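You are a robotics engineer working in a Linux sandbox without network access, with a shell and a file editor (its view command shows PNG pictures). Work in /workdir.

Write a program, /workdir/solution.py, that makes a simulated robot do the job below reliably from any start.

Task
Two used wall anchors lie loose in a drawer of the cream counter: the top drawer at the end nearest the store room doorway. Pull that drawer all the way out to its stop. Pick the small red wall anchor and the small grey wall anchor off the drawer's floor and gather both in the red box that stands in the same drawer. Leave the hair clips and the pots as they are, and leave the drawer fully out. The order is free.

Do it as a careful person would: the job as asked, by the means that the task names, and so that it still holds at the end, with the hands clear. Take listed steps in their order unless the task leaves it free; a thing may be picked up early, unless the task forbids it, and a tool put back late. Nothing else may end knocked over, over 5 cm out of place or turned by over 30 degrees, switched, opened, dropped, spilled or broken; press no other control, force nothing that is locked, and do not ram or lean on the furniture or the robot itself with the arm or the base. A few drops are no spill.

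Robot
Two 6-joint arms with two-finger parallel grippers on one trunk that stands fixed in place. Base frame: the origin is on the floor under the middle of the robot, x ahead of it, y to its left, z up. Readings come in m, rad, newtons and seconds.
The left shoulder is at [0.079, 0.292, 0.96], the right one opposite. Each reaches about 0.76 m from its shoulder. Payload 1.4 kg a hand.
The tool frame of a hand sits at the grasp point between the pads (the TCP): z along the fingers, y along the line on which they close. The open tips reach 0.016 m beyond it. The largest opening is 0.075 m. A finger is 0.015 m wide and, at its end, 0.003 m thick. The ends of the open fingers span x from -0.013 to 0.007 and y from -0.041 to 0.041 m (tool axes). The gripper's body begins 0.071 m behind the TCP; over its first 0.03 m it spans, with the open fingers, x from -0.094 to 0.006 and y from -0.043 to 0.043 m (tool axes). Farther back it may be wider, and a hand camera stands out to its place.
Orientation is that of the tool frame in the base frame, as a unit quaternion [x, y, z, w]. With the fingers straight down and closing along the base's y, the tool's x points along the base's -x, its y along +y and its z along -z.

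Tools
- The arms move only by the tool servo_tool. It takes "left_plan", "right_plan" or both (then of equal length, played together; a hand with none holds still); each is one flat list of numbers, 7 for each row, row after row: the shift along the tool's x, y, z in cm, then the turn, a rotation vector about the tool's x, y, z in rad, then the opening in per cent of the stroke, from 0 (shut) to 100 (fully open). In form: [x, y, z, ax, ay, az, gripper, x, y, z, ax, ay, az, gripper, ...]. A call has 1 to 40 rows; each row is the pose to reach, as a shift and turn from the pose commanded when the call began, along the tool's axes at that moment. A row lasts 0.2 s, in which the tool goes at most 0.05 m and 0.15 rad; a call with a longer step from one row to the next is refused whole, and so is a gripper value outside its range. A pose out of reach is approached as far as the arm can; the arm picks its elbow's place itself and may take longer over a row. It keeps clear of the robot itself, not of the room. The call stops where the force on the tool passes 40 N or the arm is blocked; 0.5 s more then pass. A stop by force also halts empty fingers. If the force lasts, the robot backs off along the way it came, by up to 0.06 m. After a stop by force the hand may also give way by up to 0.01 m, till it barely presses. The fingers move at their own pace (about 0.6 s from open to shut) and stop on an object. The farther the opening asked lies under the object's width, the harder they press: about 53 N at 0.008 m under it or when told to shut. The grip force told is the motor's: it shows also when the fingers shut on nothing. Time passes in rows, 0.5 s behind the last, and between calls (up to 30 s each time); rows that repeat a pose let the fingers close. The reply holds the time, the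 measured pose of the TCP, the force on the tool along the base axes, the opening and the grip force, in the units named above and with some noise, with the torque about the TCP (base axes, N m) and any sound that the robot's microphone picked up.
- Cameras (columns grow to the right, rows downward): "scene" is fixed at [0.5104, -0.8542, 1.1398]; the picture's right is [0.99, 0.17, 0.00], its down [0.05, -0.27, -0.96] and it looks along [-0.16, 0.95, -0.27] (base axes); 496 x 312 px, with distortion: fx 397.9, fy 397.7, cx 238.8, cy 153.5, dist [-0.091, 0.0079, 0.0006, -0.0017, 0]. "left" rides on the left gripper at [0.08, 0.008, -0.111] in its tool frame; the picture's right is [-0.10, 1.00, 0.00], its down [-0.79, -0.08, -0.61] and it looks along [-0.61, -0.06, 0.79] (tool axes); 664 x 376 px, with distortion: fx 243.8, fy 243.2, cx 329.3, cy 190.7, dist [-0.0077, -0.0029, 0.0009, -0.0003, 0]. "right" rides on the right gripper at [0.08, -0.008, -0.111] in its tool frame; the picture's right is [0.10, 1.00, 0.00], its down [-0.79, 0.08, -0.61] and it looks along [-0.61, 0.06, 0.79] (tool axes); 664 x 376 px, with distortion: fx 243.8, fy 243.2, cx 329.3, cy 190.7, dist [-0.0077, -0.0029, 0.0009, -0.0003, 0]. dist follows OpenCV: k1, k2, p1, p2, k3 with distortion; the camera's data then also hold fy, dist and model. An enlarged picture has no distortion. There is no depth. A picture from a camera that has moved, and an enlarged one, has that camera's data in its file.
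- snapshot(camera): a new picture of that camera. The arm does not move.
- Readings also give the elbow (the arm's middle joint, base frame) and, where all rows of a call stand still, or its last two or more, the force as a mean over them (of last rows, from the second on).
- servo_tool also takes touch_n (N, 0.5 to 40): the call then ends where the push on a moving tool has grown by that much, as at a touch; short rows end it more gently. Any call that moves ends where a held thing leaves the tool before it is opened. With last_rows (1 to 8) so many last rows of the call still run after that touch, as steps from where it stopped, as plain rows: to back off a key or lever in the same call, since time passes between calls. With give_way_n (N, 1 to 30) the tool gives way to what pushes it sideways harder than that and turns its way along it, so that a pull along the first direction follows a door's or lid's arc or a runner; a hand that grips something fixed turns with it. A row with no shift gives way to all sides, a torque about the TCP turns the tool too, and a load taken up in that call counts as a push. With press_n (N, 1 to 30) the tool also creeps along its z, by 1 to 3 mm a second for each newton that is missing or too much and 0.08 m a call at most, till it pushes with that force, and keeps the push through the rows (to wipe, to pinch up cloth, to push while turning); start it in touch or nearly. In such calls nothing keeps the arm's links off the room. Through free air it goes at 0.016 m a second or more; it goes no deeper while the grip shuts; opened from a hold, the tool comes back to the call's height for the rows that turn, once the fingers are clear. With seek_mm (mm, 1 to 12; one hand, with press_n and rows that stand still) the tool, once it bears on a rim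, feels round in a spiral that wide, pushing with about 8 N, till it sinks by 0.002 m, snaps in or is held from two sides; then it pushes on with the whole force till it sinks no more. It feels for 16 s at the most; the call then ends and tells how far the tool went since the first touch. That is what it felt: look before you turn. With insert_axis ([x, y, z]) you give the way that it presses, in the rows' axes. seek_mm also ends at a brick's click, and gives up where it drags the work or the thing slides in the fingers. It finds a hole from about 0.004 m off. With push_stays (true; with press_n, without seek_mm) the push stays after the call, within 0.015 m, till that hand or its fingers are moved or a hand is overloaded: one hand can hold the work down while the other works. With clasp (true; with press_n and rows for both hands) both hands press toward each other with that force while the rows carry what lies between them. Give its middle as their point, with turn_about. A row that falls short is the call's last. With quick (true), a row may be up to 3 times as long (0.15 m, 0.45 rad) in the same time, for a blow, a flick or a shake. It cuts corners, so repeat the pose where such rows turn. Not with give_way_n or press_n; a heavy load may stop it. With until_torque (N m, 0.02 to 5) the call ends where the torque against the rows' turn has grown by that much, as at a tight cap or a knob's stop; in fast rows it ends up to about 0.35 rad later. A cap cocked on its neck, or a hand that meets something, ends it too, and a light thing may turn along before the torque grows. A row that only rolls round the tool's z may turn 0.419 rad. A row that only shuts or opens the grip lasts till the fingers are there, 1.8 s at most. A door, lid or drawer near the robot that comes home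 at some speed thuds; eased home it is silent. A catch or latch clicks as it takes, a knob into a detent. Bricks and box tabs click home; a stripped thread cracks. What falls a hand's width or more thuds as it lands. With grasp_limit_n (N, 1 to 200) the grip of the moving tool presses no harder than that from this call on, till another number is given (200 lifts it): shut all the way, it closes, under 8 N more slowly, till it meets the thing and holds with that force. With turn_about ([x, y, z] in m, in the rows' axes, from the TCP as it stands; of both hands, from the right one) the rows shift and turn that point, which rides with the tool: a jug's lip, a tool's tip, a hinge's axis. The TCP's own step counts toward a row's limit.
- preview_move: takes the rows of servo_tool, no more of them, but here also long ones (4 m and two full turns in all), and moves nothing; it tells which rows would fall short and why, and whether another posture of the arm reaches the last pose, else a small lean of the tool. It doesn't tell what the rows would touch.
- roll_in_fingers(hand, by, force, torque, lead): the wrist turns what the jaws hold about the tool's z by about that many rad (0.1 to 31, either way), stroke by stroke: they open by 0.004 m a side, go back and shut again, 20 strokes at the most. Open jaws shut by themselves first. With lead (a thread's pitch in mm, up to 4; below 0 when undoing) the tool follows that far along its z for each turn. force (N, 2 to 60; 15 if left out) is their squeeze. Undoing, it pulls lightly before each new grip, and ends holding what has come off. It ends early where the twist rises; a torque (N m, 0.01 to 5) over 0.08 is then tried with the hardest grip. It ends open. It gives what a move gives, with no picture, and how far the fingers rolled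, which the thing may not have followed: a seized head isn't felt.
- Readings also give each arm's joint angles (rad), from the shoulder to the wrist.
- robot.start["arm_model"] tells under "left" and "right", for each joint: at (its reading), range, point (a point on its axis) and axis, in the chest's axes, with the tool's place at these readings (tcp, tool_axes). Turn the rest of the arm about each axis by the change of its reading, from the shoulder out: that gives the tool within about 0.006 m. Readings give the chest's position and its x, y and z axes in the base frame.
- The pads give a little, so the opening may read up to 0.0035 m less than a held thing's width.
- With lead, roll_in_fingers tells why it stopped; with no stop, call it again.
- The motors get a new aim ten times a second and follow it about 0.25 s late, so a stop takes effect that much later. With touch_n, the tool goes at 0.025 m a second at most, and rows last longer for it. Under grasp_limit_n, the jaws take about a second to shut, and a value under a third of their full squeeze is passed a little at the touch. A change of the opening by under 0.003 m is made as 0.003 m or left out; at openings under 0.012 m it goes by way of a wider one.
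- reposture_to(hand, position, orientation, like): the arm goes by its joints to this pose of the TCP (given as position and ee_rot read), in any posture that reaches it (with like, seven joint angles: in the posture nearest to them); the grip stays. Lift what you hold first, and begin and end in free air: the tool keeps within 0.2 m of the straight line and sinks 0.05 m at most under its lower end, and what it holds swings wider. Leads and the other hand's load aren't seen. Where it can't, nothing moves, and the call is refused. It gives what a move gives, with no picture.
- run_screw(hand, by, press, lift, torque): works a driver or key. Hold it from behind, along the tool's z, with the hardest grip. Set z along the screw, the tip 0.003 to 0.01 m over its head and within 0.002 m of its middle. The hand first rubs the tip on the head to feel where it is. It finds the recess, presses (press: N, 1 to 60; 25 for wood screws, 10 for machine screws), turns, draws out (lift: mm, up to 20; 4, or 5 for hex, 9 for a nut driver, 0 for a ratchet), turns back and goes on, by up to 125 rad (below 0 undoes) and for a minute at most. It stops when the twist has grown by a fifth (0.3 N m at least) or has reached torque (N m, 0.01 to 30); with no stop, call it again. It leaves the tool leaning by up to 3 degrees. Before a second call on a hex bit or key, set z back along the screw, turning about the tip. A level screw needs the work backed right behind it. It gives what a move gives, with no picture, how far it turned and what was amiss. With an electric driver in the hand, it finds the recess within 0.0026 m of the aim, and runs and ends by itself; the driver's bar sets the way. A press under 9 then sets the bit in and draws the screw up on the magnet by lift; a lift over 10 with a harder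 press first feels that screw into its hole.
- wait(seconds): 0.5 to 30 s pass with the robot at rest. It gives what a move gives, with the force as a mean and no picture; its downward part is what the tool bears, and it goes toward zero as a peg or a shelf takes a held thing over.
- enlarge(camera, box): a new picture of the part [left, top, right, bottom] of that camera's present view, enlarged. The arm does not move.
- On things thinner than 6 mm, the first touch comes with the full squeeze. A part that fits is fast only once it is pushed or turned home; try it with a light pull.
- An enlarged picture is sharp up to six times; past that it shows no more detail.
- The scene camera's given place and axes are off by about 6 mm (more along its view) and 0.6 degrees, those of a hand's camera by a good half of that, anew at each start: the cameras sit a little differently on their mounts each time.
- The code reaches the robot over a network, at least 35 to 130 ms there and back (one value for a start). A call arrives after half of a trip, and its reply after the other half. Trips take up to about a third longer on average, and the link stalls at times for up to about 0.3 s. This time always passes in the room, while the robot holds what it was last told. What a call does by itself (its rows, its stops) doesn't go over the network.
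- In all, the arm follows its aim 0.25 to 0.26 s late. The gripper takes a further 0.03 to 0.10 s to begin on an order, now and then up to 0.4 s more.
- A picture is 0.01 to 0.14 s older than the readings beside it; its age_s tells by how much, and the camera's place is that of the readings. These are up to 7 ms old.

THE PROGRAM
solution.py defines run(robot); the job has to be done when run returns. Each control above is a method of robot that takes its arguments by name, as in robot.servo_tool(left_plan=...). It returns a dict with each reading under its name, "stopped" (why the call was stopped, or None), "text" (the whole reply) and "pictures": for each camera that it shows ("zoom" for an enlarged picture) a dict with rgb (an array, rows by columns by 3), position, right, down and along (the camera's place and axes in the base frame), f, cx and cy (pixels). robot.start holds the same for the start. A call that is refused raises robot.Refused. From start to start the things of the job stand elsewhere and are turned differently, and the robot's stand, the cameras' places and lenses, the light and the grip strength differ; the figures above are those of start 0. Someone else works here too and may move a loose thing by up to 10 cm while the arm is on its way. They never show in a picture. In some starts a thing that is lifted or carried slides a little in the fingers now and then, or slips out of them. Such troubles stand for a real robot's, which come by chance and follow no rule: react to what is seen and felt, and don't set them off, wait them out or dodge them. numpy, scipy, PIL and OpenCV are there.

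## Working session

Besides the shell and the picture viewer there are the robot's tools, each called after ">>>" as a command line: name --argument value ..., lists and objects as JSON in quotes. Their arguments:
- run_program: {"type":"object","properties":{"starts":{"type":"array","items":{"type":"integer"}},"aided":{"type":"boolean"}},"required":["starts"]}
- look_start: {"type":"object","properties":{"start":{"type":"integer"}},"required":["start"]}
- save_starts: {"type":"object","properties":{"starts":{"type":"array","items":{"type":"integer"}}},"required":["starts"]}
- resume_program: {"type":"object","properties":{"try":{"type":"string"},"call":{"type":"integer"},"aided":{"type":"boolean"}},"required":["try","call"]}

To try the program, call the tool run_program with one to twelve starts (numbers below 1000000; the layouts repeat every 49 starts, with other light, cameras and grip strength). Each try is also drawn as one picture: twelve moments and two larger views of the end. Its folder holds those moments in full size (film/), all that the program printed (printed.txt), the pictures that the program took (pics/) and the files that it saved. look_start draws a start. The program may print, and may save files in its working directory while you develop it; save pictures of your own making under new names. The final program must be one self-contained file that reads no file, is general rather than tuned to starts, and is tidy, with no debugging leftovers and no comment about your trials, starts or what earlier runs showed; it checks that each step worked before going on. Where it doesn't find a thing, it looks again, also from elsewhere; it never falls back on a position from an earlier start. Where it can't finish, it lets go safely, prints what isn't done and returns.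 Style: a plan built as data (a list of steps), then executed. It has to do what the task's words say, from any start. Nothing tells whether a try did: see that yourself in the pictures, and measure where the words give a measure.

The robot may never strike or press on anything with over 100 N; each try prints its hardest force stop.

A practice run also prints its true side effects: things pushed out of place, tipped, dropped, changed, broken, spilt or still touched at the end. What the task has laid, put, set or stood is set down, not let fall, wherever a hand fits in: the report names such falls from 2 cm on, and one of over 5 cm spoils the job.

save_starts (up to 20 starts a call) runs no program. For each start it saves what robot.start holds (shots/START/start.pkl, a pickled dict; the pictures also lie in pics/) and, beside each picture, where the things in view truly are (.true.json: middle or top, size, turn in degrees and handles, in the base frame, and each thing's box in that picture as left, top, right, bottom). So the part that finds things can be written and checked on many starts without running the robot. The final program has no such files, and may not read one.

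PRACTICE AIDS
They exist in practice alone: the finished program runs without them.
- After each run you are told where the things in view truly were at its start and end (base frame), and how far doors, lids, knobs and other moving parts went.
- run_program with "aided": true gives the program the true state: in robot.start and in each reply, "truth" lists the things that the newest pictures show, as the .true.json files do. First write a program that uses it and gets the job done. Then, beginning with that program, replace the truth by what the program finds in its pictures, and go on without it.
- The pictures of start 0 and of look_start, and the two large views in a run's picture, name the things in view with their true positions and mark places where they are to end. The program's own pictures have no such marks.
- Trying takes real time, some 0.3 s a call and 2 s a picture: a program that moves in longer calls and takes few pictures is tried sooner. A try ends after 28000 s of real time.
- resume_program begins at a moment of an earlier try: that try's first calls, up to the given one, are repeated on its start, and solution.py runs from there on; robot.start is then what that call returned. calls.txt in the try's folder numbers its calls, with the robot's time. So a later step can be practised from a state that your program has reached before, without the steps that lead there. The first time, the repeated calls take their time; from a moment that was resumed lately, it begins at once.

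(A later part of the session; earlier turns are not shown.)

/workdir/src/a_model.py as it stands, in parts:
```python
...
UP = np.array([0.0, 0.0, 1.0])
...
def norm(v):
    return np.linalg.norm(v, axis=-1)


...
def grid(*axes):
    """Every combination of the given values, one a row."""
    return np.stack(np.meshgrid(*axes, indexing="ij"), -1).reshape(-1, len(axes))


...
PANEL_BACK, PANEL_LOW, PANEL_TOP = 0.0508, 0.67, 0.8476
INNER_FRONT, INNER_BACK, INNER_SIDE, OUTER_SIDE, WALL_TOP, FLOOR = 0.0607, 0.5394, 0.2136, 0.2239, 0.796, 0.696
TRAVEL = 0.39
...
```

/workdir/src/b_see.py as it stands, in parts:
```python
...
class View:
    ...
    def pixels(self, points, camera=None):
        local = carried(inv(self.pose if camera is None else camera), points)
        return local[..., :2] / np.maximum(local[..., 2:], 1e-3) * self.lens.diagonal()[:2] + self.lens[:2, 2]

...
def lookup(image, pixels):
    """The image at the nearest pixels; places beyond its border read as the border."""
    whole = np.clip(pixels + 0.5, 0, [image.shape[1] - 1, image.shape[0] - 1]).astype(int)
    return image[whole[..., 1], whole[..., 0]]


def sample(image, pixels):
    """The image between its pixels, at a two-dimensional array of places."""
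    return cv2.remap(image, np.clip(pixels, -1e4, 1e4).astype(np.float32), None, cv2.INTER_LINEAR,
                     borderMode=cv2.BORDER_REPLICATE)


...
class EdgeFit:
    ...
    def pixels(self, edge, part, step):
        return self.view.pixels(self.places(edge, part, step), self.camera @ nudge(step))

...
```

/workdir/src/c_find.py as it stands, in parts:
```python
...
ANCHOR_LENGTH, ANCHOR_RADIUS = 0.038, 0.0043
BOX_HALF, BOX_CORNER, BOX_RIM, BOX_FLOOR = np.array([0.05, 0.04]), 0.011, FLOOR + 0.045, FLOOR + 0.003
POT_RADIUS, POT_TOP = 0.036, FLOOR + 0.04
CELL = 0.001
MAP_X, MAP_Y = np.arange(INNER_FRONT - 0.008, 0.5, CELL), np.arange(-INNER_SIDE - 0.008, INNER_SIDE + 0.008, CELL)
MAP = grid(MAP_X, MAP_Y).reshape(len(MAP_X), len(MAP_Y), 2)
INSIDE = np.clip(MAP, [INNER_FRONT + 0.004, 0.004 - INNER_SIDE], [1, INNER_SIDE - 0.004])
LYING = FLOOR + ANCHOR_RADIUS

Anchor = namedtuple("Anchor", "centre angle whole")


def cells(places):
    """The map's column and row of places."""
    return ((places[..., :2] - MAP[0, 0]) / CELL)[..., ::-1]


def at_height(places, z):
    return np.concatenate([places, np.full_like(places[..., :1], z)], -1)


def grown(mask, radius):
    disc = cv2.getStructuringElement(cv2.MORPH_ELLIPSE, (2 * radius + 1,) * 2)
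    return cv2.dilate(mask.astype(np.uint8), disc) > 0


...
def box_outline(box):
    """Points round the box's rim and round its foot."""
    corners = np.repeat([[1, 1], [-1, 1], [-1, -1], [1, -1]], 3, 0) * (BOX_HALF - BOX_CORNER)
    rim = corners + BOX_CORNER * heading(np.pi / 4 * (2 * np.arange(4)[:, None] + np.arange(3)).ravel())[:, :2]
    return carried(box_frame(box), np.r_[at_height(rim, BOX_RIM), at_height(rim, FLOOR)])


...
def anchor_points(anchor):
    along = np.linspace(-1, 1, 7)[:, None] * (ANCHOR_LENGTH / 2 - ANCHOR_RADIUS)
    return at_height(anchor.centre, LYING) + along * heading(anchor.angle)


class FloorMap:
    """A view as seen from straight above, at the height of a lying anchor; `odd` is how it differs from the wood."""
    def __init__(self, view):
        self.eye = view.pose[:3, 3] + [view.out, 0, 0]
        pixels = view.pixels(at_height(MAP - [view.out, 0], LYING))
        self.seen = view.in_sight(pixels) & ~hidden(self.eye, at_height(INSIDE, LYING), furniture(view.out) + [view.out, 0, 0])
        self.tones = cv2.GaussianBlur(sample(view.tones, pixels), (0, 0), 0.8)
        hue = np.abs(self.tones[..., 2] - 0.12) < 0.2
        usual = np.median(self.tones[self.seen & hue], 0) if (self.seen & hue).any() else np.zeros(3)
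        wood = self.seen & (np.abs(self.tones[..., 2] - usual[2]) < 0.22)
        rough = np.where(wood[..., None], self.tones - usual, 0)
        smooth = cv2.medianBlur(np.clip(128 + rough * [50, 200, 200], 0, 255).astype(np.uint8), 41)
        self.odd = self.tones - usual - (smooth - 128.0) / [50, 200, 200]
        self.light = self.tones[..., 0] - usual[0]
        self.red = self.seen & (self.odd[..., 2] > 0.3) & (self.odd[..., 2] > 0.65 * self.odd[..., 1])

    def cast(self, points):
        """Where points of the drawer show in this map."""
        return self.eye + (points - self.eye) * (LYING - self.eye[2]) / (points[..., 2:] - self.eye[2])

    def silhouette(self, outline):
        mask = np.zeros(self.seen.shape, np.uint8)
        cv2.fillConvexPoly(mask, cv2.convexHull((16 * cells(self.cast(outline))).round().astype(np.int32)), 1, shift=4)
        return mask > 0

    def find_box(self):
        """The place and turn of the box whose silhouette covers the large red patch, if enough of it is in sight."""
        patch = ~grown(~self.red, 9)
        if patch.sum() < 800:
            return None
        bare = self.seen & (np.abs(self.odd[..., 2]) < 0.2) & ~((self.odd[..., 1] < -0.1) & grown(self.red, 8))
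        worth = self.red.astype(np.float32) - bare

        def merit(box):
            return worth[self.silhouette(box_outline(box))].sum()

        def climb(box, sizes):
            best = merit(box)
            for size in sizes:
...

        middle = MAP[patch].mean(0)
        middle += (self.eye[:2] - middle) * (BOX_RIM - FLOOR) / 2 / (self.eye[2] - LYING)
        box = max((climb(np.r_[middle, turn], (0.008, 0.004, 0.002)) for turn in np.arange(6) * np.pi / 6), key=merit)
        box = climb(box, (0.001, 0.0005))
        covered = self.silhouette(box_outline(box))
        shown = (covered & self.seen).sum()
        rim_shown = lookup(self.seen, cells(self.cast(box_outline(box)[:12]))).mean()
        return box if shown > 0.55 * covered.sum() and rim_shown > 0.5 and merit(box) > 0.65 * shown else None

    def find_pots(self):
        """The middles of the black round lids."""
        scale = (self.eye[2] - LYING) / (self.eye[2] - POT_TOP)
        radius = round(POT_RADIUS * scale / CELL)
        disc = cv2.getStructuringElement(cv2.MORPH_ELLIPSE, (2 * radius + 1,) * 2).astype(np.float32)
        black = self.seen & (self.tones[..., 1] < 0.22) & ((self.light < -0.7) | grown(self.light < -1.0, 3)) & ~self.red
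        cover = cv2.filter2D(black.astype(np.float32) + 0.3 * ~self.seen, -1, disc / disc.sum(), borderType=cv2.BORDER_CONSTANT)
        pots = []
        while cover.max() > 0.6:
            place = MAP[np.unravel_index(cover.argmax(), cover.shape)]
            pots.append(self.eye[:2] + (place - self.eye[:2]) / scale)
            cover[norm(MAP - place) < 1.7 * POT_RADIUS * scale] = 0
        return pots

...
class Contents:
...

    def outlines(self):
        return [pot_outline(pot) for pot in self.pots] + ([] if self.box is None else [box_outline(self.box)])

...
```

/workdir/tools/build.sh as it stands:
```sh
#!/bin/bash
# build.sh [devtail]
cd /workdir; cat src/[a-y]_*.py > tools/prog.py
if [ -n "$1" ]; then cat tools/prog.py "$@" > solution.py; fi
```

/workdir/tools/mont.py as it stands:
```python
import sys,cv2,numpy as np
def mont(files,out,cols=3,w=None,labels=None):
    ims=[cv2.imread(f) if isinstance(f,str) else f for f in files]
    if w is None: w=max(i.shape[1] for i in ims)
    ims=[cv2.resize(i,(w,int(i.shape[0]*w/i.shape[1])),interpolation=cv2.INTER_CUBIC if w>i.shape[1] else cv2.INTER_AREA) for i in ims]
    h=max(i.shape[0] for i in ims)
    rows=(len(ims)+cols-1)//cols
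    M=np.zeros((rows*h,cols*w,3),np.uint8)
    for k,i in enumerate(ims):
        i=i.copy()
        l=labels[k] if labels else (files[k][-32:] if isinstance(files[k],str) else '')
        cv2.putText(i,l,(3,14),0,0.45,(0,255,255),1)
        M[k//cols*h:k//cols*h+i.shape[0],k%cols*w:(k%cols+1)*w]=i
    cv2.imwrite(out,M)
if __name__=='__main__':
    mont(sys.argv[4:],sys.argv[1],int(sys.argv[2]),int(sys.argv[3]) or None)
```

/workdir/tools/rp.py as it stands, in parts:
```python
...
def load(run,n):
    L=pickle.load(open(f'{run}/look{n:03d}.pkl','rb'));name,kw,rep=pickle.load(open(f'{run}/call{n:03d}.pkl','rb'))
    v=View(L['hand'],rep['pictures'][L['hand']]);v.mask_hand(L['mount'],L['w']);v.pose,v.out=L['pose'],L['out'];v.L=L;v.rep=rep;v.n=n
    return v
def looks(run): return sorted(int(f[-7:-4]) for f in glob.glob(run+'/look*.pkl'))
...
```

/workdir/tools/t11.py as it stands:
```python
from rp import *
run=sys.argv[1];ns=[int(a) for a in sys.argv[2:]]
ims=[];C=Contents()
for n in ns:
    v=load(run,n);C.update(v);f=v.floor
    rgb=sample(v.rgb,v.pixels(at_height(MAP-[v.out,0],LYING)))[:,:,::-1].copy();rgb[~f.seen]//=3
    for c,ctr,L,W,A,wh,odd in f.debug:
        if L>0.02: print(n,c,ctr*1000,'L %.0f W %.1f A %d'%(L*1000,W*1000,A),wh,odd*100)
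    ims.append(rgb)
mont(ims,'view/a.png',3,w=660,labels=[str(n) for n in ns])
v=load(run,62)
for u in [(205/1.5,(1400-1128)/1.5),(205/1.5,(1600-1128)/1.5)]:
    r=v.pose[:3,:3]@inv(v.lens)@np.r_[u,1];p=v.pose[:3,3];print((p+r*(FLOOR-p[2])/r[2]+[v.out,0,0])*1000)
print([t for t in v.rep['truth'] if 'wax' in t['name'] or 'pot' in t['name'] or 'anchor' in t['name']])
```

View /workdir/view/a.png

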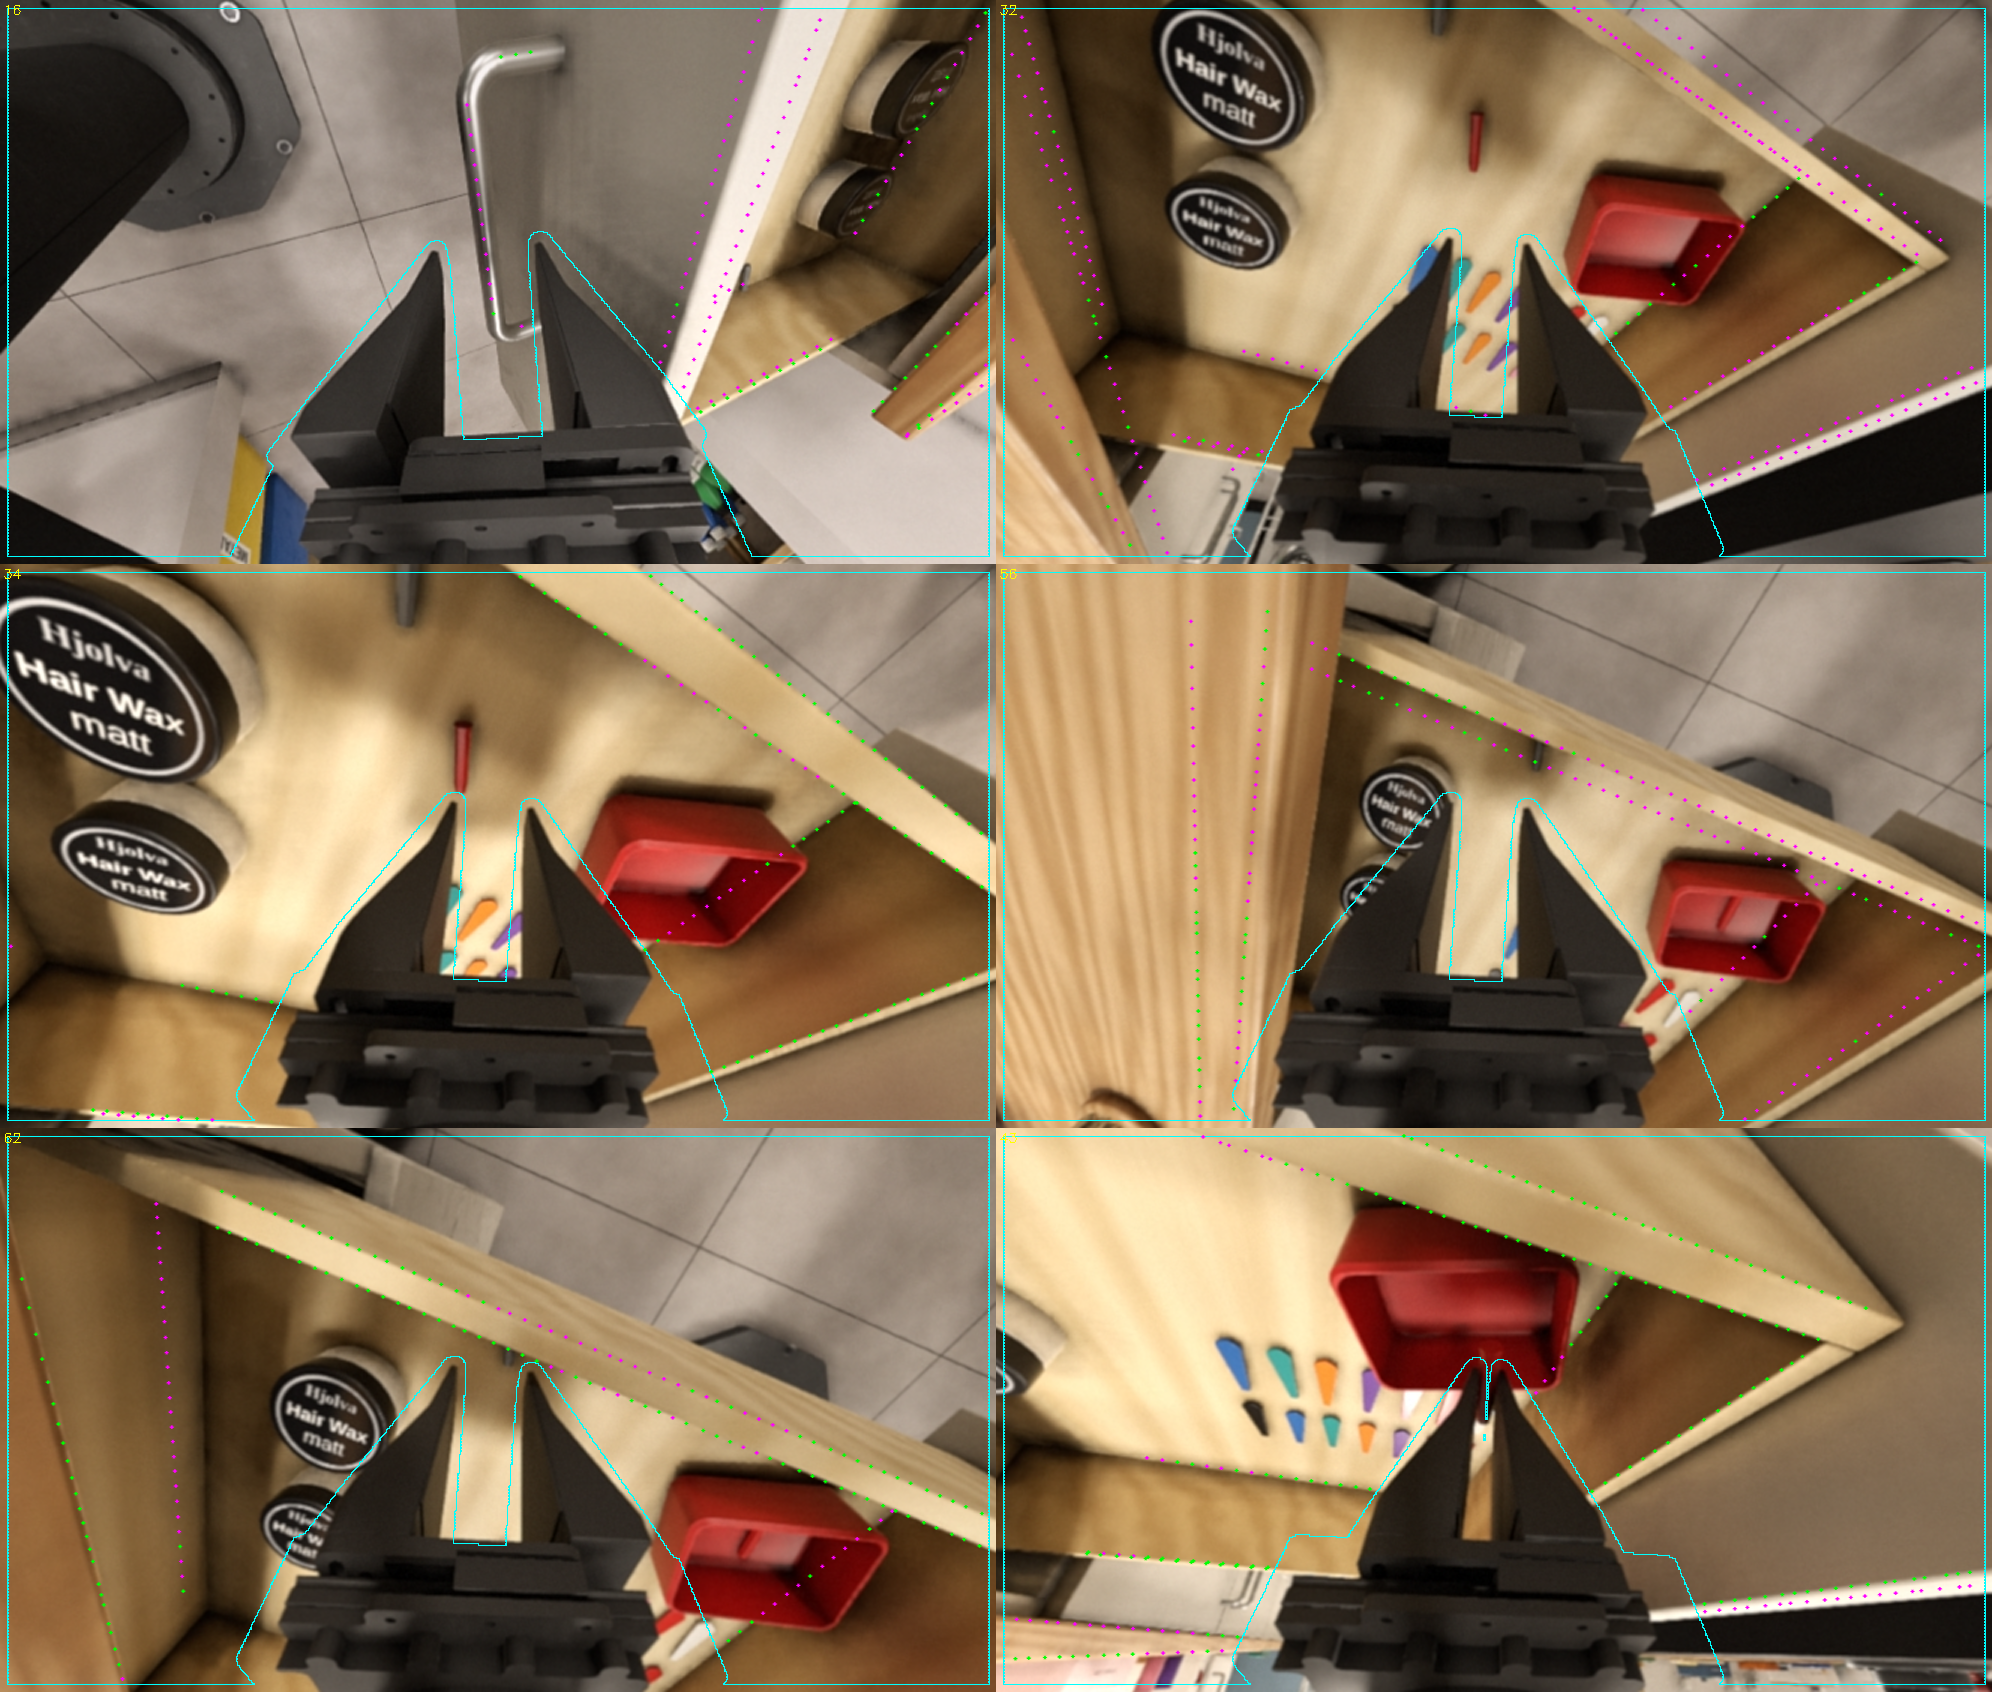

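```bash
cd /workdir && python3 tools/t11.py runs/008_start15 18 27 29 34 43 52
```

```text
18 red [119.1  -8.5] L 55 W 12.7 A 595 True [-87.2  96.  104.1]
18 red [149.6  -5.1] L 40 W 5.3 A 175 True [ 1.1 -4.2 31.4]
18 red [ 277.6 -130.2] L 43 W 9.0 A 351 True [-65.4  68.5  66.3]
18 grey [  90.8 -189.6] L 65 W 3.4 A 197 False [ 27.9 -27.   -7.8]
18 grey [ 92.1 -26.8] L 135 W 7.7 A 683 False [ 16.9 -25.   -7. ]
18 grey [ 90.7 148.3] L 147 W 3.3 A 426 True [ 11.7 -18.6  -4.9]
18 grey [179.4  -8.4] L 55 W 13.2 A 501 True [-40.  -50.2  17.6]
18 grey [ 329.8 -196.1] L 42 W 8.5 A 302 True [-10.5 -18.9  -4.5]
18 grey [ 397.8 -141.2] L 30 W 8.7 A 145 True [ 47.9 -15.5  -4.1]
18 grey [ 443.5 -157.2] L 55 W 18.5 A 598 True [-22.2 -18.3  -4. ]
18 grey [489.3 203. ] L 22 W 8.4 A 138 True [-13.7 -12.8  -2.7]
27 red [119.1  -8.6] L 55 W 12.5 A 606 True [-109.9   98.   104.5]
27 red [149.4  -9.1] L 46 W 6.6 A 212 True [ 4.7 -5.4 31. ]
27 red [ 277.2 -130.1] L 43 W 9.4 A 366 True [-64.2  66.9  64.6]
27 grey [109.  67.] L 308 W 4.2 A 1060 False [  8.6 -21.4  -5.8]
27 grey [178.8  -8.3] L 54 W 13.5 A 379 True [-44.4 -41.3  16.6]
27 grey [238.3  83.9] L 33 W 22.5 A 102 False [ -2.2 -17.8  -5.2]
27 grey [ 329.9 -195.7] L 41 W 8.9 A 320 True [ -8.5 -19.7  -4.6]
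27 grey [ 398.8 -138.9] L 26 W 7.8 A 149 True [ 13.3 -14.1  -3.2]
27 grey [404.4 -89.5] L 22 W 9.6 A 151 True [ -3.  -15.4  -4.2]
27 grey [ 443.5 -115.3] L 40 W 17.1 A 286 False [  5.3 -16.5  -6.1]
27 grey [ 462.  -157.1] L 75 W 47.8 A 860 True [ 24.5 -14.1  -6. ]
29 red [149.3 -22.6] L 25 W 8.3 A 178 False [-11.5  -1.1  31.3]
29 red [ 277.5 -129.6] L 40 W 8.7 A 323 True [-85.9  86.8  88.1]
29 grey [269.8  60. ] L 32 W 6.4 A 161 True [-147.   -17.5   -3.1]
29 grey [ 329.5 -193.8] L 41 W 8.3 A 307 True [-15.3 -24.8  -6.1]
34 red [ 280.4 -129.4] L 41 W 8.2 A 311 False [-56.3  46.2  57.6]
34 grey [156.5  54.2] L 21 W 6.7 A 87 False [-45.8 -34.   16.2]
34 grey [199.6  55.5] L 35 W 7.2 A 207 True [ 33.2 -13.6  -5.7]
34 grey [199.9 -16.3] L 23 W 6.6 A 126 True [ 32.7 -12.1  -5. ]
34 grey [447.7  53.7] L 84 W 79.2 A 906 True [ 13.  -14.3  -5.6]
34 grey [411.9   7.9] L 36 W 4.7 A 103 True [ 53.1 -13.5  -5.2]
34 grey [437.4 -21.7] L 25 W 6.5 A 107 True [ 47.  -14.9  -5.3]
43 grey [150.5  71.2] L 59 W 13.7 A 686 True [-17.9 -32.8   8.5]
43 grey [150.   -1.3] L 40 W 11.0 A 343 False [ 14.6 -25.8  -9.4]
43 grey [178.2   3. ] L 39 W 6.2 A 91 False [-17.3 -19.3   7.5]
43 grey [246.8  79.2] L 54 W 10.3 A 113 True [ -1.8 -20.3  -5.5]
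43 grey [446.7  76.6] L 57 W 10.6 A 449 True [-80.5 -18.1  -3.5]
52 red [89.2 66.4] L 55 W 11.6 A 533 True [-78.4  96.8 100.1]
52 red [119.8  -1. ] L 40 W 10.2 A 355 True [-63.   60.1  67.4]
52 red [149.   -7.6] L 49 W 9.9 A 405 True [-5.1 -1.  34.8]
52 grey [88.8 -7.6] L 55 W 12.4 A 588 True [ 17.9 -19.4  -6. ]
52 grey [269.8  57.5] L 29 W 5.9 A 144 True [-147.3  -14.9   -1. ]
[512.2 -59.1 696. ]
[515.3 196.3 696. ]
[{'name': 'wall anchor', 'centre': [0.381, -0.129, 0.703], 'size': [0.038, 0.008, 0.009], 'yaw': -76.0, 'tilt': 30, 'foot_top_z': [0.698, 0.709]}, {'name': 'wall anchor', 'centre': [0.582, -0.19, 0.7], 'size': [0.038, 0.008, 0.009], 'yaw': -75.0, 'tilt': 30, 'foot_top_z': [0.695, 0.706]}, {'name': 'hair wax pot', 'centre': [0.66, -0.11, 0.716], 'size': [0.072, 0.072, 0.04], 'yaw': 180.0, 'tilt': 0, 'foot_top_z': [0.696, 0.736]}, {'name': 'hair wax pot', 'centre': [0.66, -0.01, 0.716], 'size': [0.072, 0.072, 0.04], 'yaw': 180.0, 'tilt': 0, 'foot_top_z': [0.696, 0.736]}]
```

View /workdir/view/a.png

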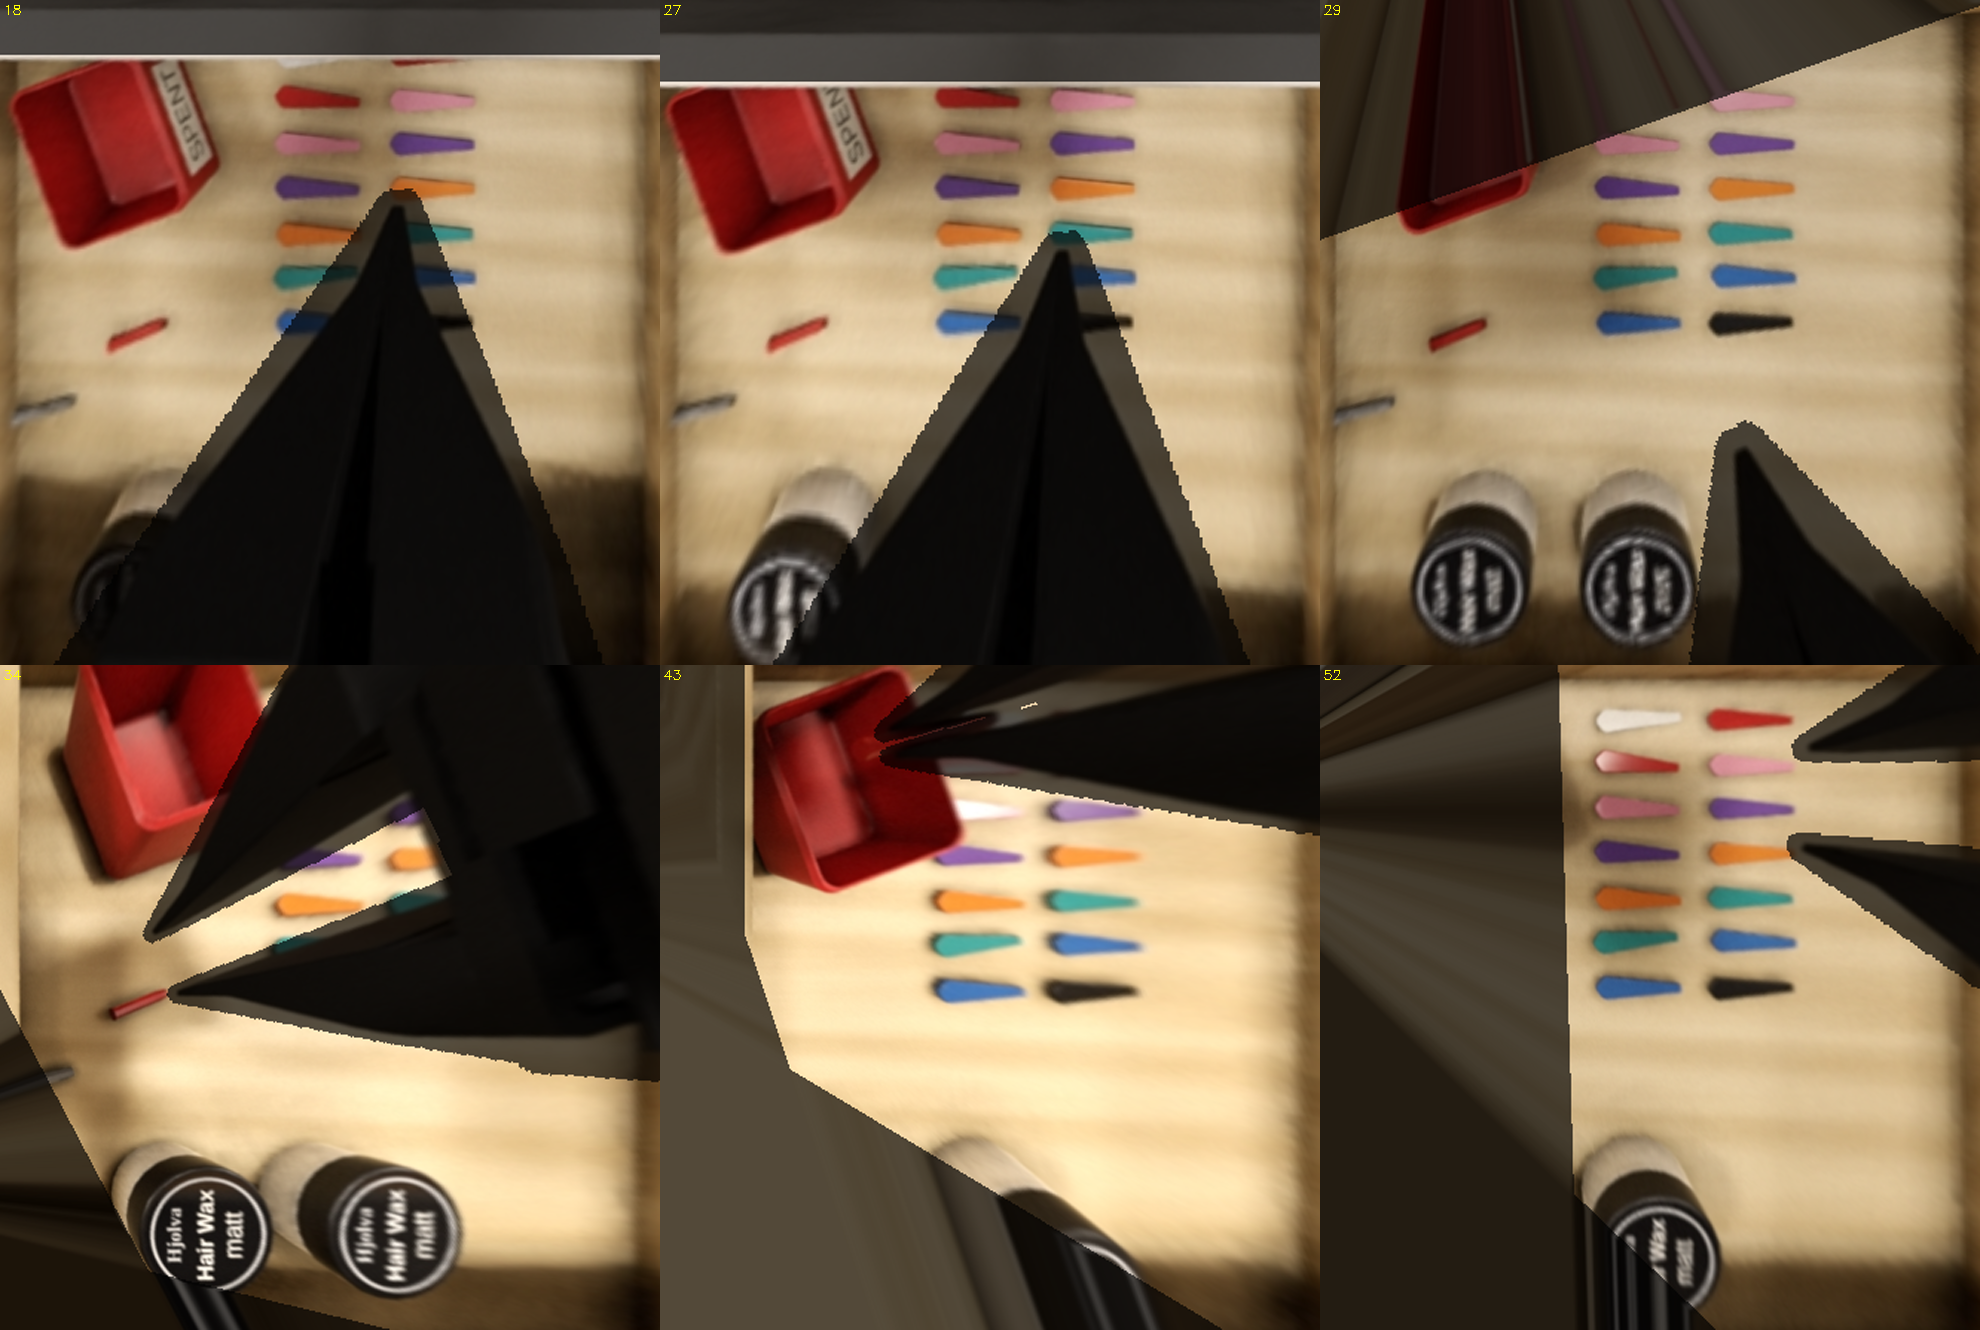

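```bash
cd /workdir && python3 - <<'EOF'
import pickle,glob
keys={}
for f in glob.glob('runs/008_*/call*.pkl'):
    n,kw,r=pickle.load(open(f,'rb'))
    for k in r: keys.setdefault(k,(f,n))
    if r.get('stopped'): print(f,r['stopped'],'|',r['text'][:600])
print(keys)
for f in glob.glob('runs/00[5-7]_*/rep*.pkl'):
    t=pickle.load(open(f,'rb'));r=t[1]
    for k in r:
        if k not in keys: keys[k]=f;print(f,k,'=',str(r[k])[:300])
EOF
cut -c1-240 runs/008_start2/printed.txt | tail -22; cat runs/008_start2/calls.txt | tail -3 | cut -c1-300
```

```text
runs/008_start2/call033.pkl stopped in row 5 (left hand): the force on the tool changed by as much as was asked; the commanded pose now lies on the row's line, as far along as the tool got | clock: 85.2
left_position: [0.4304, -0.1282, 0.7451]
left_ee_rot: [0.7, 0.695, -0.058, 0.155]
left_ft_force: [-0.6, -0.4, -0.2]
left_wrist_torque: [-0.01, -0.01, -0.02]
left_grip_width: 0.0281
left_grasp_force: 0.0
left_joint angles: [0.881, 1.297, 0.0, 0.696, 0.827, 1.485, -0.684]
left_elbow: [0.2339, 0.0881, 1.031]
right_position: [0.2026, -0.4191, 1.0283]
right_ee_rot: [0.172, 0.984, 0.007, 0.041]
right_ft_force: [0.1, -0.3, -0.1]
right_wrist_torque: [-0.03, -0.02, 0.02]
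right_grip_width: 0.075
right_grasp_force: 0.0
right_joint angles: [-0.667, -0.209, 0.0, 1.808, 1.477, 1.52, -0.319]
righ
{'stopped': ('runs/008_start2/call009.pkl', 'servo_tool'), 'text': ('runs/008_start2/call009.pkl', 'servo_tool'), 'clock': ('runs/008_start2/call009.pkl', 'servo_tool'), 'left_position': ('runs/008_start2/call009.pkl', 'servo_tool'), 'left_ee_rot': ('runs/008_start2/call009.pkl', 'servo_tool'), 'left_ft_force': ('runs/008_start2/call009.pkl', 'servo_tool'), 'left_wrist_torque': ('runs/008_start2/call009.pkl', 'servo_tool'), 'left_grip_width': ('runs/008_start2/call009.pkl', 'servo_tool'), 'left_grasp_force': ('runs/008_start2/call009.pkl', 'servo_tool'), 'left_joint angles': ('runs/008_start2/call009.pkl', 'servo_tool'), 'left_elbow': ('runs/008_start2/call009.pkl', 'servo_tool'), 'right_position': ('runs/008_start2/call009.pkl', 'servo_tool'), 'right_ee_rot': ('runs/008_start2/call009.pkl', 'servo_tool'), 'right_ft_force': ('runs/008_start2/call009.pkl', 'servo_tool'), 'right_wrist_torque': ('runs/008_start2/call009.pkl', 'servo_tool'), 'right_grip_width': ('runs/008_start2/call009.pkl', 'servo_tool'), 'right_grasp_force': ('runs/008_start2/call009.pkl', 'servo_tool'), 'right_joint angles': ('runs/008_start2/call009.pkl', 'servo_tool'), 'right_elbow': ('runs/008_start2/call009.pkl', 'servo_tool'), "left joints allow a turn about the tool's z of": ('runs/008_start2/call009.pkl', 'servo_tool'), 'chest position': ('runs/008_start2/call009.pkl', 'servo_tool'), 'chest axes': ('runs/008_start2/call009.pkl', 'servo_tool'), 'truth': ('runs/008_start2/call009.pkl', 'servo_tool'), 'pictures': ('runs/008_start2/call009.pkl', 'servo_tool'), 'taken': ('runs/008_start2/call003.pkl', 'snapshot'), 'arm_model': ('runs/008_start2/call000.pkl', 'start'), 'left_mean force':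 ('runs/008_start2/call001.pkl', 'wait'), 'right_mean force': ('runs/008_start2/call001.pkl', 'wait'), 'stopped in row 5 (left hand)': ('runs/008_start2/call033.pkl', 'servo_tool'), "right joints allow a turn about the tool's z of": ('runs/008_start2/call004.pkl', 'servo_tool')}
runs/006_start2/rep027.pkl left hand out of reach, approached as far as the arm can = row 2 (row 2: the arm would meet the robot's body; short by 0.006 m and 0.0 rad)
runs/006_start2/rep035.pkl 1.97 times; it has an f, cx and cy of its own = 
runs/007_start24/rep009.pkl 1.72 times; it has an f, cx and cy of its own = 
#16 t39 l travel<draw_to_stop legs3 at [ 85.9  61.3 901.7] lag [0.1 1.3 1.7] 0.4d F [ 2.9 -3.1  1.1] w 0.0  
#17 LOOK l True 316/337 chi11 step [-0.9 -2.3 -0.8] [-0.1 -0.4  0.3] out 215.1 ['box', 'grey', 'red'] box(126 -145 y143) grey(277 -178 y150 W) red(93 84 y92 W) pots [] TRUE out 216.0 w(283 -109 700 y90) s(127 -143 719 y143) w(276 -177 700 y
#18 t43 l settle<draw_to_stop legs1 at [ 85.6  60.4 898.8] lag [-0.2  0.4 -1.2] 0.5d F [ 1.1 -0.5  0.3] w 0.0  
#19 t45 l settle<draw_to_stop legs1 at [ 87.7  59.2 826. ] lag [ 1.9 -0.8  5. ] 0.6d F [-1.7  0.4  1.1] w 0.0  
#20 t49 l draw_to_stop legs1 at [-82.7  61.1 816.6] lag [14.5  1.1 -4.4] 2.9d F [ 5.6 -1.6 -2.4] w 0.0  
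#21 t50 l draw_to_stop legs1 at [-98.3  60.5 817. ] lag [13.9  0.5 -4. ] 2.9d F [ 6.9 -0.9 -1.9] w 0.0  
#22 t52 l draw_to_stop legs1 at [-113.6   60.3  817.3] lag [13.6  0.3 -3.7] 2.9d F [ 5.2 -1.  -1.2] w 0.0  
#23 t53 l draw_to_stop legs1 at [-116.2   59.4  817.6] lag [25.9 -0.6 -3.4] 5.5d F [ 9.6 -0.6 -1. ] w 0.0  
#24 t55 l back_off<draw_to_stop legs2 at [ 87.3  60.7 892.8] lag [-1.5  1.2 -4.7] 0.8d F [ 0.3 -0.1 -1.9] w 0.0  
#25 LOOK l True 318/332 chi1 step [-0.5 -0.4 -1.1] [-0.2 -0.1 -0. ] out 389.3 ['box', 'grey', 'red'] box(125 -144 y144) grey(276 -178 y149 W) red(283 -111 y92 W) pots [ 403.1 -109. ] TRUE out 390.0 w(283 -109 700 y90) s(127 -143 719 y143) w
#26 t65 l travel<survey<find_things legs1 at [169.8   1.1 922. ] lag [-0.2  1.1  2. ] 0.7d F [-4.1  2.  -1. ] w 0.0  
#27 LOOK l True 260/283 chi4 step [-1.1 -1.  -0.4] [-0.1  0.   0.1] out 390.2 ['grey', 'red'] box(125 -144 y144) grey(277 -178 y148 W) red(283 -111 y91 W) pots [ 404.3 -109.8  404.3   -9.8] TRUE out 390.0 w(283 -109 700 y90) s(127 -143 719 
  GRASP left yaw,lean,roll [180.  20.   0.] off 0.0 open 0.028 cost 0.36 z 713.4 0.9s
#28 t73 l travel<pick<gather legs1 at [ 284.2 -103.9  844.4] lag [0.9 1.9 1. ] 0.7d F [-4.9  5.5 -1.8] w 28.1  
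#29 LOOK l True 151/209 chi4 step [ 0.5 -4.4 -1.4] [ 0.5  0.  -0.3] out 390.2 ['box', 'grey', 'red'] box(125 -146 y143) grey(276 -178 y150 W) red(283 -111 y90 W) pots [ 403.1 -111.3  404.3   -9.8] TRUE out 390.0 w(283 -109 700 y90) s(127 -1
  GRASP left yaw,lean,roll [180.  15.   4.] off 0.0 open 0.028 cost 0.24 z 714.4 0.9s
#30 t78 l travel<pick<gather legs1 at [ 282.5 -108.2  772. ] lag [ 0.9 -0.7 -0.4] 0.2d F [ 5.3 -6.2  0.4] w 28.1  
#31 LOOK l True 88/119 chi4 step [1.5 1.5 0. ] [-0.6  0.3  0.1] out 390.2 ['box', 'red'] box(124 -146 y142) grey(276 -178 y150 W) red(282 -111 y91 W) pots [ 402.7 -108.9  404.3   -9.8] TRUE out 390.0 w(283 -109 700 y90) s(127 -143 719 y143)
  GRASP left yaw,lean,roll [180.  15.   4.] off 0.0 open 0.028 cost 0.14 z 714.4 1.0s
#32 t82 l settle<pick<gather legs1 at [ 279.1 -105.5  768.5] lag [-1.5  1.5 -3.9] 0.7d F [-7.7 10.4  0. ] w 28.1  
#33 t85 l settle<pick<gather legs1 at [ 282.  -107.8  735.7] lag [0. 0. 0.] 0.0d F [-0.6 -0.4 -0.2] w 28.1 stopped in row 5 (left hand): the force on the tool changed by as much as was asked; the commanded pose now lies on the row's line, a
not done: put the red anchor in the box - the left hand was stopped: stopped in row 5 (left hand): the force on the tool changed by as much as was asked; the commanded pose now lies on the row's line, as far along as the tool got
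31 78.1 s snapshot
32 82.2 s servo_tool
33 85.2 s servo_tool
```

```bash
cd /workdir && cp -r src src_v1 && sed -i 's/0.0607, 0.5394, 0.2136/0.0607, 0.513, 0.2136/' src/a_model.py && python3 - <<'EOF'
import re
p='/workdir/src/c_find.py'; s=open(p).read()
s=s.replace('''POT_RADIUS, POT_TOP = 0.036, FLOOR + 0.04
CELL = 0.001
MAP_X, MAP_Y = np.arange(INNER_FRONT - 0.008, 0.5, CELL), np.arange(-INNER_SIDE - 0.008, INNER_SIDE + 0.008, CELL)
MAP = grid(MAP_X, MAP_Y).reshape(len(MAP_X), len(MAP_Y), 2)
INSIDE = np.clip(MAP, [INNER_FRONT + 0.004, 0.004 - INNER_SIDE], [1, INNER_SIDE - 0.004])
LYING = FLOOR + ANCHOR_RADIUS

Anchor = namedtuple("Anchor", "centre angle whole")
''','''POT_RADIUS, POT_LID, POT_TOP = 0.036, FLOOR + 0.031, FLOOR + 0.04
CELL = 0.001
MAP_X, MAP_Y = np.arange(INNER_FRONT - 0.01, 0.55, CELL), np.arange(-INNER_SIDE - 0.01, INNER_SIDE + 0.01, CELL)
MAP = grid(MAP_X, MAP_Y).reshape(len(MAP_X), len(MAP_Y), 2)
INSIDE = np.clip(MAP, [INNER_FRONT + 0.004, 0.004 - INNER_SIDE], [INNER_BACK - 0.004, INNER_SIDE - 0.004])
LYING = FLOOR + ANCHOR_RADIUS
COLOURS = "red", "grey"

Anchor = namedtuple("Anchor", "centre angle")
Patch = namedtuple("Patch", "centre angle length misfit")
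''')
a=s.index('    def find_pots(self):'); b=s.index('    def outlines(self):')
s=s[:a]+'''    def find_pots(self, known):
        """The middles of the black round lids; a known one stays unless it is seen better or seen to be gone."""
        scale = (self.eye[2] - LYING) / (self.eye[2] - POT_LID)
        disc = round_patch(round((POT_RADIUS + 0.001) * scale / CELL))
        black = ~grown(~grown(self.seen & (self.tones[..., 1] < 0.22) & (self.light < -0.7) & ~self.red, 4), 4)
        dark, shown = (cv2.filter2D(mask.astype(np.float32), -1, disc / disc.sum(), borderType=cv2.BORDER_CONSTANT)
                       for mask in (black & self.seen, self.seen))
        places = cells(self.cast(at_height(np.reshape(known, (-1, 2)), POT_LID)))
        pots = [pot for pot, at in zip(known, places) if lookup(shown - dark, at) < 0.45]
        cover = np.where(dark > 0.45, 2 * dark - shown, 0)
        while cover.max() > 0.4:
            best = np.unravel_index(cover.argmax(), cover.shape)
            cover[norm(MAP - MAP[best]) < 1.7 * POT_RADIUS * scale] = 0
            pot = self.eye[:2] + (MAP[best] - self.eye[:2]) / scale
            others = [other for other in pots if norm(other - pot) > 1.5 * POT_RADIUS]
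            if shown[best] > 0.98 or len(others) == len(pots):
                pots = others + [pot]
        return pots

    def strength(self, colour):
        """How much each place looks like an anchor of this colour; nothing where it does not."""
        _, warm, ruddy = np.moveaxis(self.odd, -1, 0)
        if colour == "red":
            return ruddy * (self.red & (warm > 0.35 * ruddy))
        return -warm * (warm < -0.11) * ~grown(self.seen & ((ruddy > 0.2) | (ruddy < -0.28)), 2)

    def patches(self, colour, free):
        """The patches of this colour on the floor that is free to see, with how ill each fits an anchor."""
        strength = self.strength(colour) * free
        count, labels, stats, _ = cv2.connectedComponentsWithStats((strength > 0).astype(np.uint8))
        patches = []
        for k in 1 + np.flatnonzero(stats[1:, cv2.CC_STAT_AREA] > 120):
            patch = labels == k
            patch &= strength > 0.4 * np.percentile(strength[patch], 90)
            axes = np.linalg.eigh(np.cov(MAP[patch].T))[1][:, ::-1]
            along, across = (MAP[patch] @ axes).T
            ends = np.percentile(along, [0.5, 99.5])
            length, width = np.ptp(ends) + CELL, 3.7 * across.std()
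            centre = axes @ [ends.mean(), across.mean()]
            slant = np.abs((centre - self.eye[:2]) @ axes) / (self.eye[2] - LYING)

            def strips(lengthwise, crosswise):
                return np.array([cells(centre + side * grid(lengthwise, crosswise) @ axes.T) for side in (1, -1)])

            beyond = strips(length / 2 + np.arange(0.004, 0.0075, CELL), [-CELL, 0, CELL])
            beside = strips(np.linspace(-0.3, 0.3, 7) * length, [width / 2 + 0.003])
            tone = np.median(self.odd[patch], 0)
            taper = abs(np.log((along > ends.mean()).sum() / max((along < ends.mean()).sum(), 1) + 1e-6))
            misfit = max(abs(length - ANCHOR_LENGTH - 0.001 - ANCHOR_RADIUS * slant[0]) / 0.007,
                         abs(width - 2 * ANCHOR_RADIUS * np.hypot(1, slant[1])) / 0.004,
                         (1 - patch.sum() * CELL**2 / (length * width)) / 0.4, taper / 0.45,
                         (1 - lookup(free, beyond).mean(1).min()) / 0.3,
                         (1 - lookup(self.bare, beyond).mean(1).min()) / 0.6,
                         (1 - lookup(self.bare & free, beside).mean(1).max()) / 0.35,
                         abs(tone[0] + 0.42) / 0.55 if colour == "grey" else 0)
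            self.debug.append((colour, centre, length, width, misfit, tone, slant, taper, patch.sum() * CELL**2 / (length * width), lookup(free, beyond).mean(1), lookup(self.bare, beyond).mean(1), lookup(self.bare & free, beside).mean(1)))  # DEV
            patches.append(Patch(centre, np.arctan2(axes[1, 0], axes[0, 0]), length, misfit))
        return sorted(patches, key=lambda patch: patch.misfit)

    def find_anchor(self, colour, free, known):
        """The anchor of this colour; the known one stays unless it is seen again, or seen to be gone or a clip."""
        patches = self.patches(colour, free)
        if known is not None:
            near = [patch for patch in patches if norm(patch.centre - known.centre) < 0.018]
            points = cells(anchor_points(known))
            shown = lookup(~grown(~free, 3), points)
            gone = shown.sum() >= 4 and not lookup(grown(self.strength(colour) > 0, 4), points)[shown].any()
            if near and near[0].misfit < 1:
                patches = near
            elif not gone and not any(0.052 < patch.length < 0.062 for patch in near):
                return known
        return Anchor(*patches[0][:2]) if patches and patches[0].misfit < 1 else None


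class Contents:
    """What the pictures have shown in the drawer so far."""

    def __init__(self):
        self.box, self.pots, self.anchors, self.boxed = None, [], dict.fromkeys(COLOURS), {}
        self.clutter = np.zeros(MAP.shape[:2], bool)
        self.unseen = np.ones(MAP.shape[:2], bool)

    def update(self, view):
        floor = FloorMap(view)
        view.floor, floor.debug = floor, []  # DEV
        self.box, self.pots = floor.find_box(self.box), floor.find_pots(self.pots)
        tall = grown(~grown(~floor.red, 11), 12)
        for outline in self.outlines():
            tall |= grown(floor.silhouette(outline), 2)
        free = floor.seen & ~tall
        floor.free = free  # DEV
        self.clutter[free] = floor.strange[free]
        self.unseen &= grown(~free, 12)
        self.anchors = {colour: floor.find_anchor(colour, free, known) for colour, known in self.anchors.items()}

'''+s[b:]
s=s.replace('''def grown(mask, radius):
    disc = cv2.getStructuringElement(cv2.MORPH_ELLIPSE, (2 * radius + 1,) * 2)
    return cv2.dilate(mask.astype(np.uint8), disc) > 0
''','''def round_patch(radius):
    return cv2.getStructuringElement(cv2.MORPH_ELLIPSE, (2 * radius + 1,) * 2)


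def grown(mask, radius):
    return cv2.dilate(mask.astype(np.uint8), round_patch(radius)) > 0
''')
s=s.replace('''        self.red = self.seen & (self.odd[..., 2] > 0.3) & (self.odd[..., 2] > 0.65 * self.odd[..., 1])
''','''        light, warm, ruddy = np.moveaxis(self.odd, -1, 0)
        self.red = self.seen & (ruddy > 0.3) & (ruddy > 0.65 * warm)
        self.bare = (np.abs(ruddy) < 0.14) & (-0.11 < warm) & (warm < 0.35)
        self.strange = (np.abs(ruddy) > 0.2) | (warm < -0.15) | (light < -0.8)
''')
s=s.replace('''    def find_box(self):
        """The place and turn of the box whose silhouette covers the large red patch, if enough of it is in sight."""
        patch = ~grown(~self.red, 9)
        if patch.sum() < 800:
            return None
''','''    def find_box(self, known):
        """The place and turn of the box whose silhouette covers the large red patch, if enough of it is in sight;
        else the known box, unless it is seen to be gone."""
        if known is not None:
            shown = self.silhouette(box_outline(known)) & self.seen
            known = None if shown.sum() > 1500 and self.red[shown].mean() < 0.55 else known
        patch = ~grown(~self.red, 9)
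        if patch.sum() < 800:
            return known
''').replace("merit(box) > 0.65 * shown else None","merit(box) > 0.65 * shown else known")
open(p,'w').write(s)
EOF
sed -i '/^COLOURS = "red", "grey"$/d' src/e_task.py
cat > tools/t11.py <<'EOF'
from rp import *
def truth(run,v):
    st=pickle.load(open(run+'/call000.pkl','rb'))[2]
    D=[t for t in st.get('truth',[]) if 'far right top drawer' in t['name']]
    if not D or 'truth' not in v.rep: return []
    a=-np.array(D[0]['axis']);a/=norm(a);A=np.array([a,np.cross(UP,a),UP]).T;o=np.array(D[0]['handles'][0])*[1,1,0]
    d=[t['now'] for t in v.rep['truth'] if 'far right top drawer' in t['name']];d=d[0] if d else v.out
    return [(t['name'],A.T@(np.array(t['centre'])-o)+[d,0,0],t['yaw']-np.degrees(np.arctan2(a[1],a[0]))) for t in v.rep['truth'] if 'centre' in t]
def ortho(v):
    rgb=sample(v.rgb,v.pixels(at_height(MAP-[v.out,0],LYING)))[:,:,::-1].copy();rgb[~v.floor.seen]//=3;return rgb
if __name__=='__main__':
  for run in sys.argv[1:]:
    C=Contents()
    for n in looks(run):
        v=load(run,n)
        if v.out<0.15 or not v.L['fitted']: continue
        C.update(v);f=v.floor;T=[X for nm,X,y in truth(run,v) if 'anchor' in nm and X[2]<0.705]
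        print(n,'box',None if C.box is None else C.box*[1000,1000,57.3],'pots',np.ravel(C.pots)*1000,{k:a and a.centre*1000 for k,a in C.anchors.items()})
        for c,ctr,L,W,mis,tone,sl,tp,fill,fe,be,bs in f.debug:
            real=any(norm(X[:2]-ctr)<0.015 for X in T)
            if real or mis<1.5: print('    ','REAL ' if real else 'false',c,ctr*1000,'mis %.2f L %.0f W %.1f tp %.2f fill %.2f'%(mis,L*1000,W*1000,tp,fill),tone*100,sl,fe,be,bs)
EOF
tools/build.sh && python3 tools/t11.py runs/008_start15 runs/008_start2
```

```text
Traceback (most recent call last):
  File "/workdir/tools/t11.py", line 17, in <module>
    C.update(v);f=v.floor;T=[X for nm,X,y in truth(run,v) if 'anchor' in nm and X[2]<0.705]
                                             ~~~~~^^^^^^^
  File "/workdir/tools/t11.py", line 8, in truth
    return [(t['name'],A.T@(np.array(t['centre'])-o)+[d,0,0],t['yaw']-np.degrees(np.arctan2(a[1],a[0]))) for t in v.rep['truth'] if 'centre' in t]
                                                             ~^^^^^^^
KeyError: 'yaw'
```

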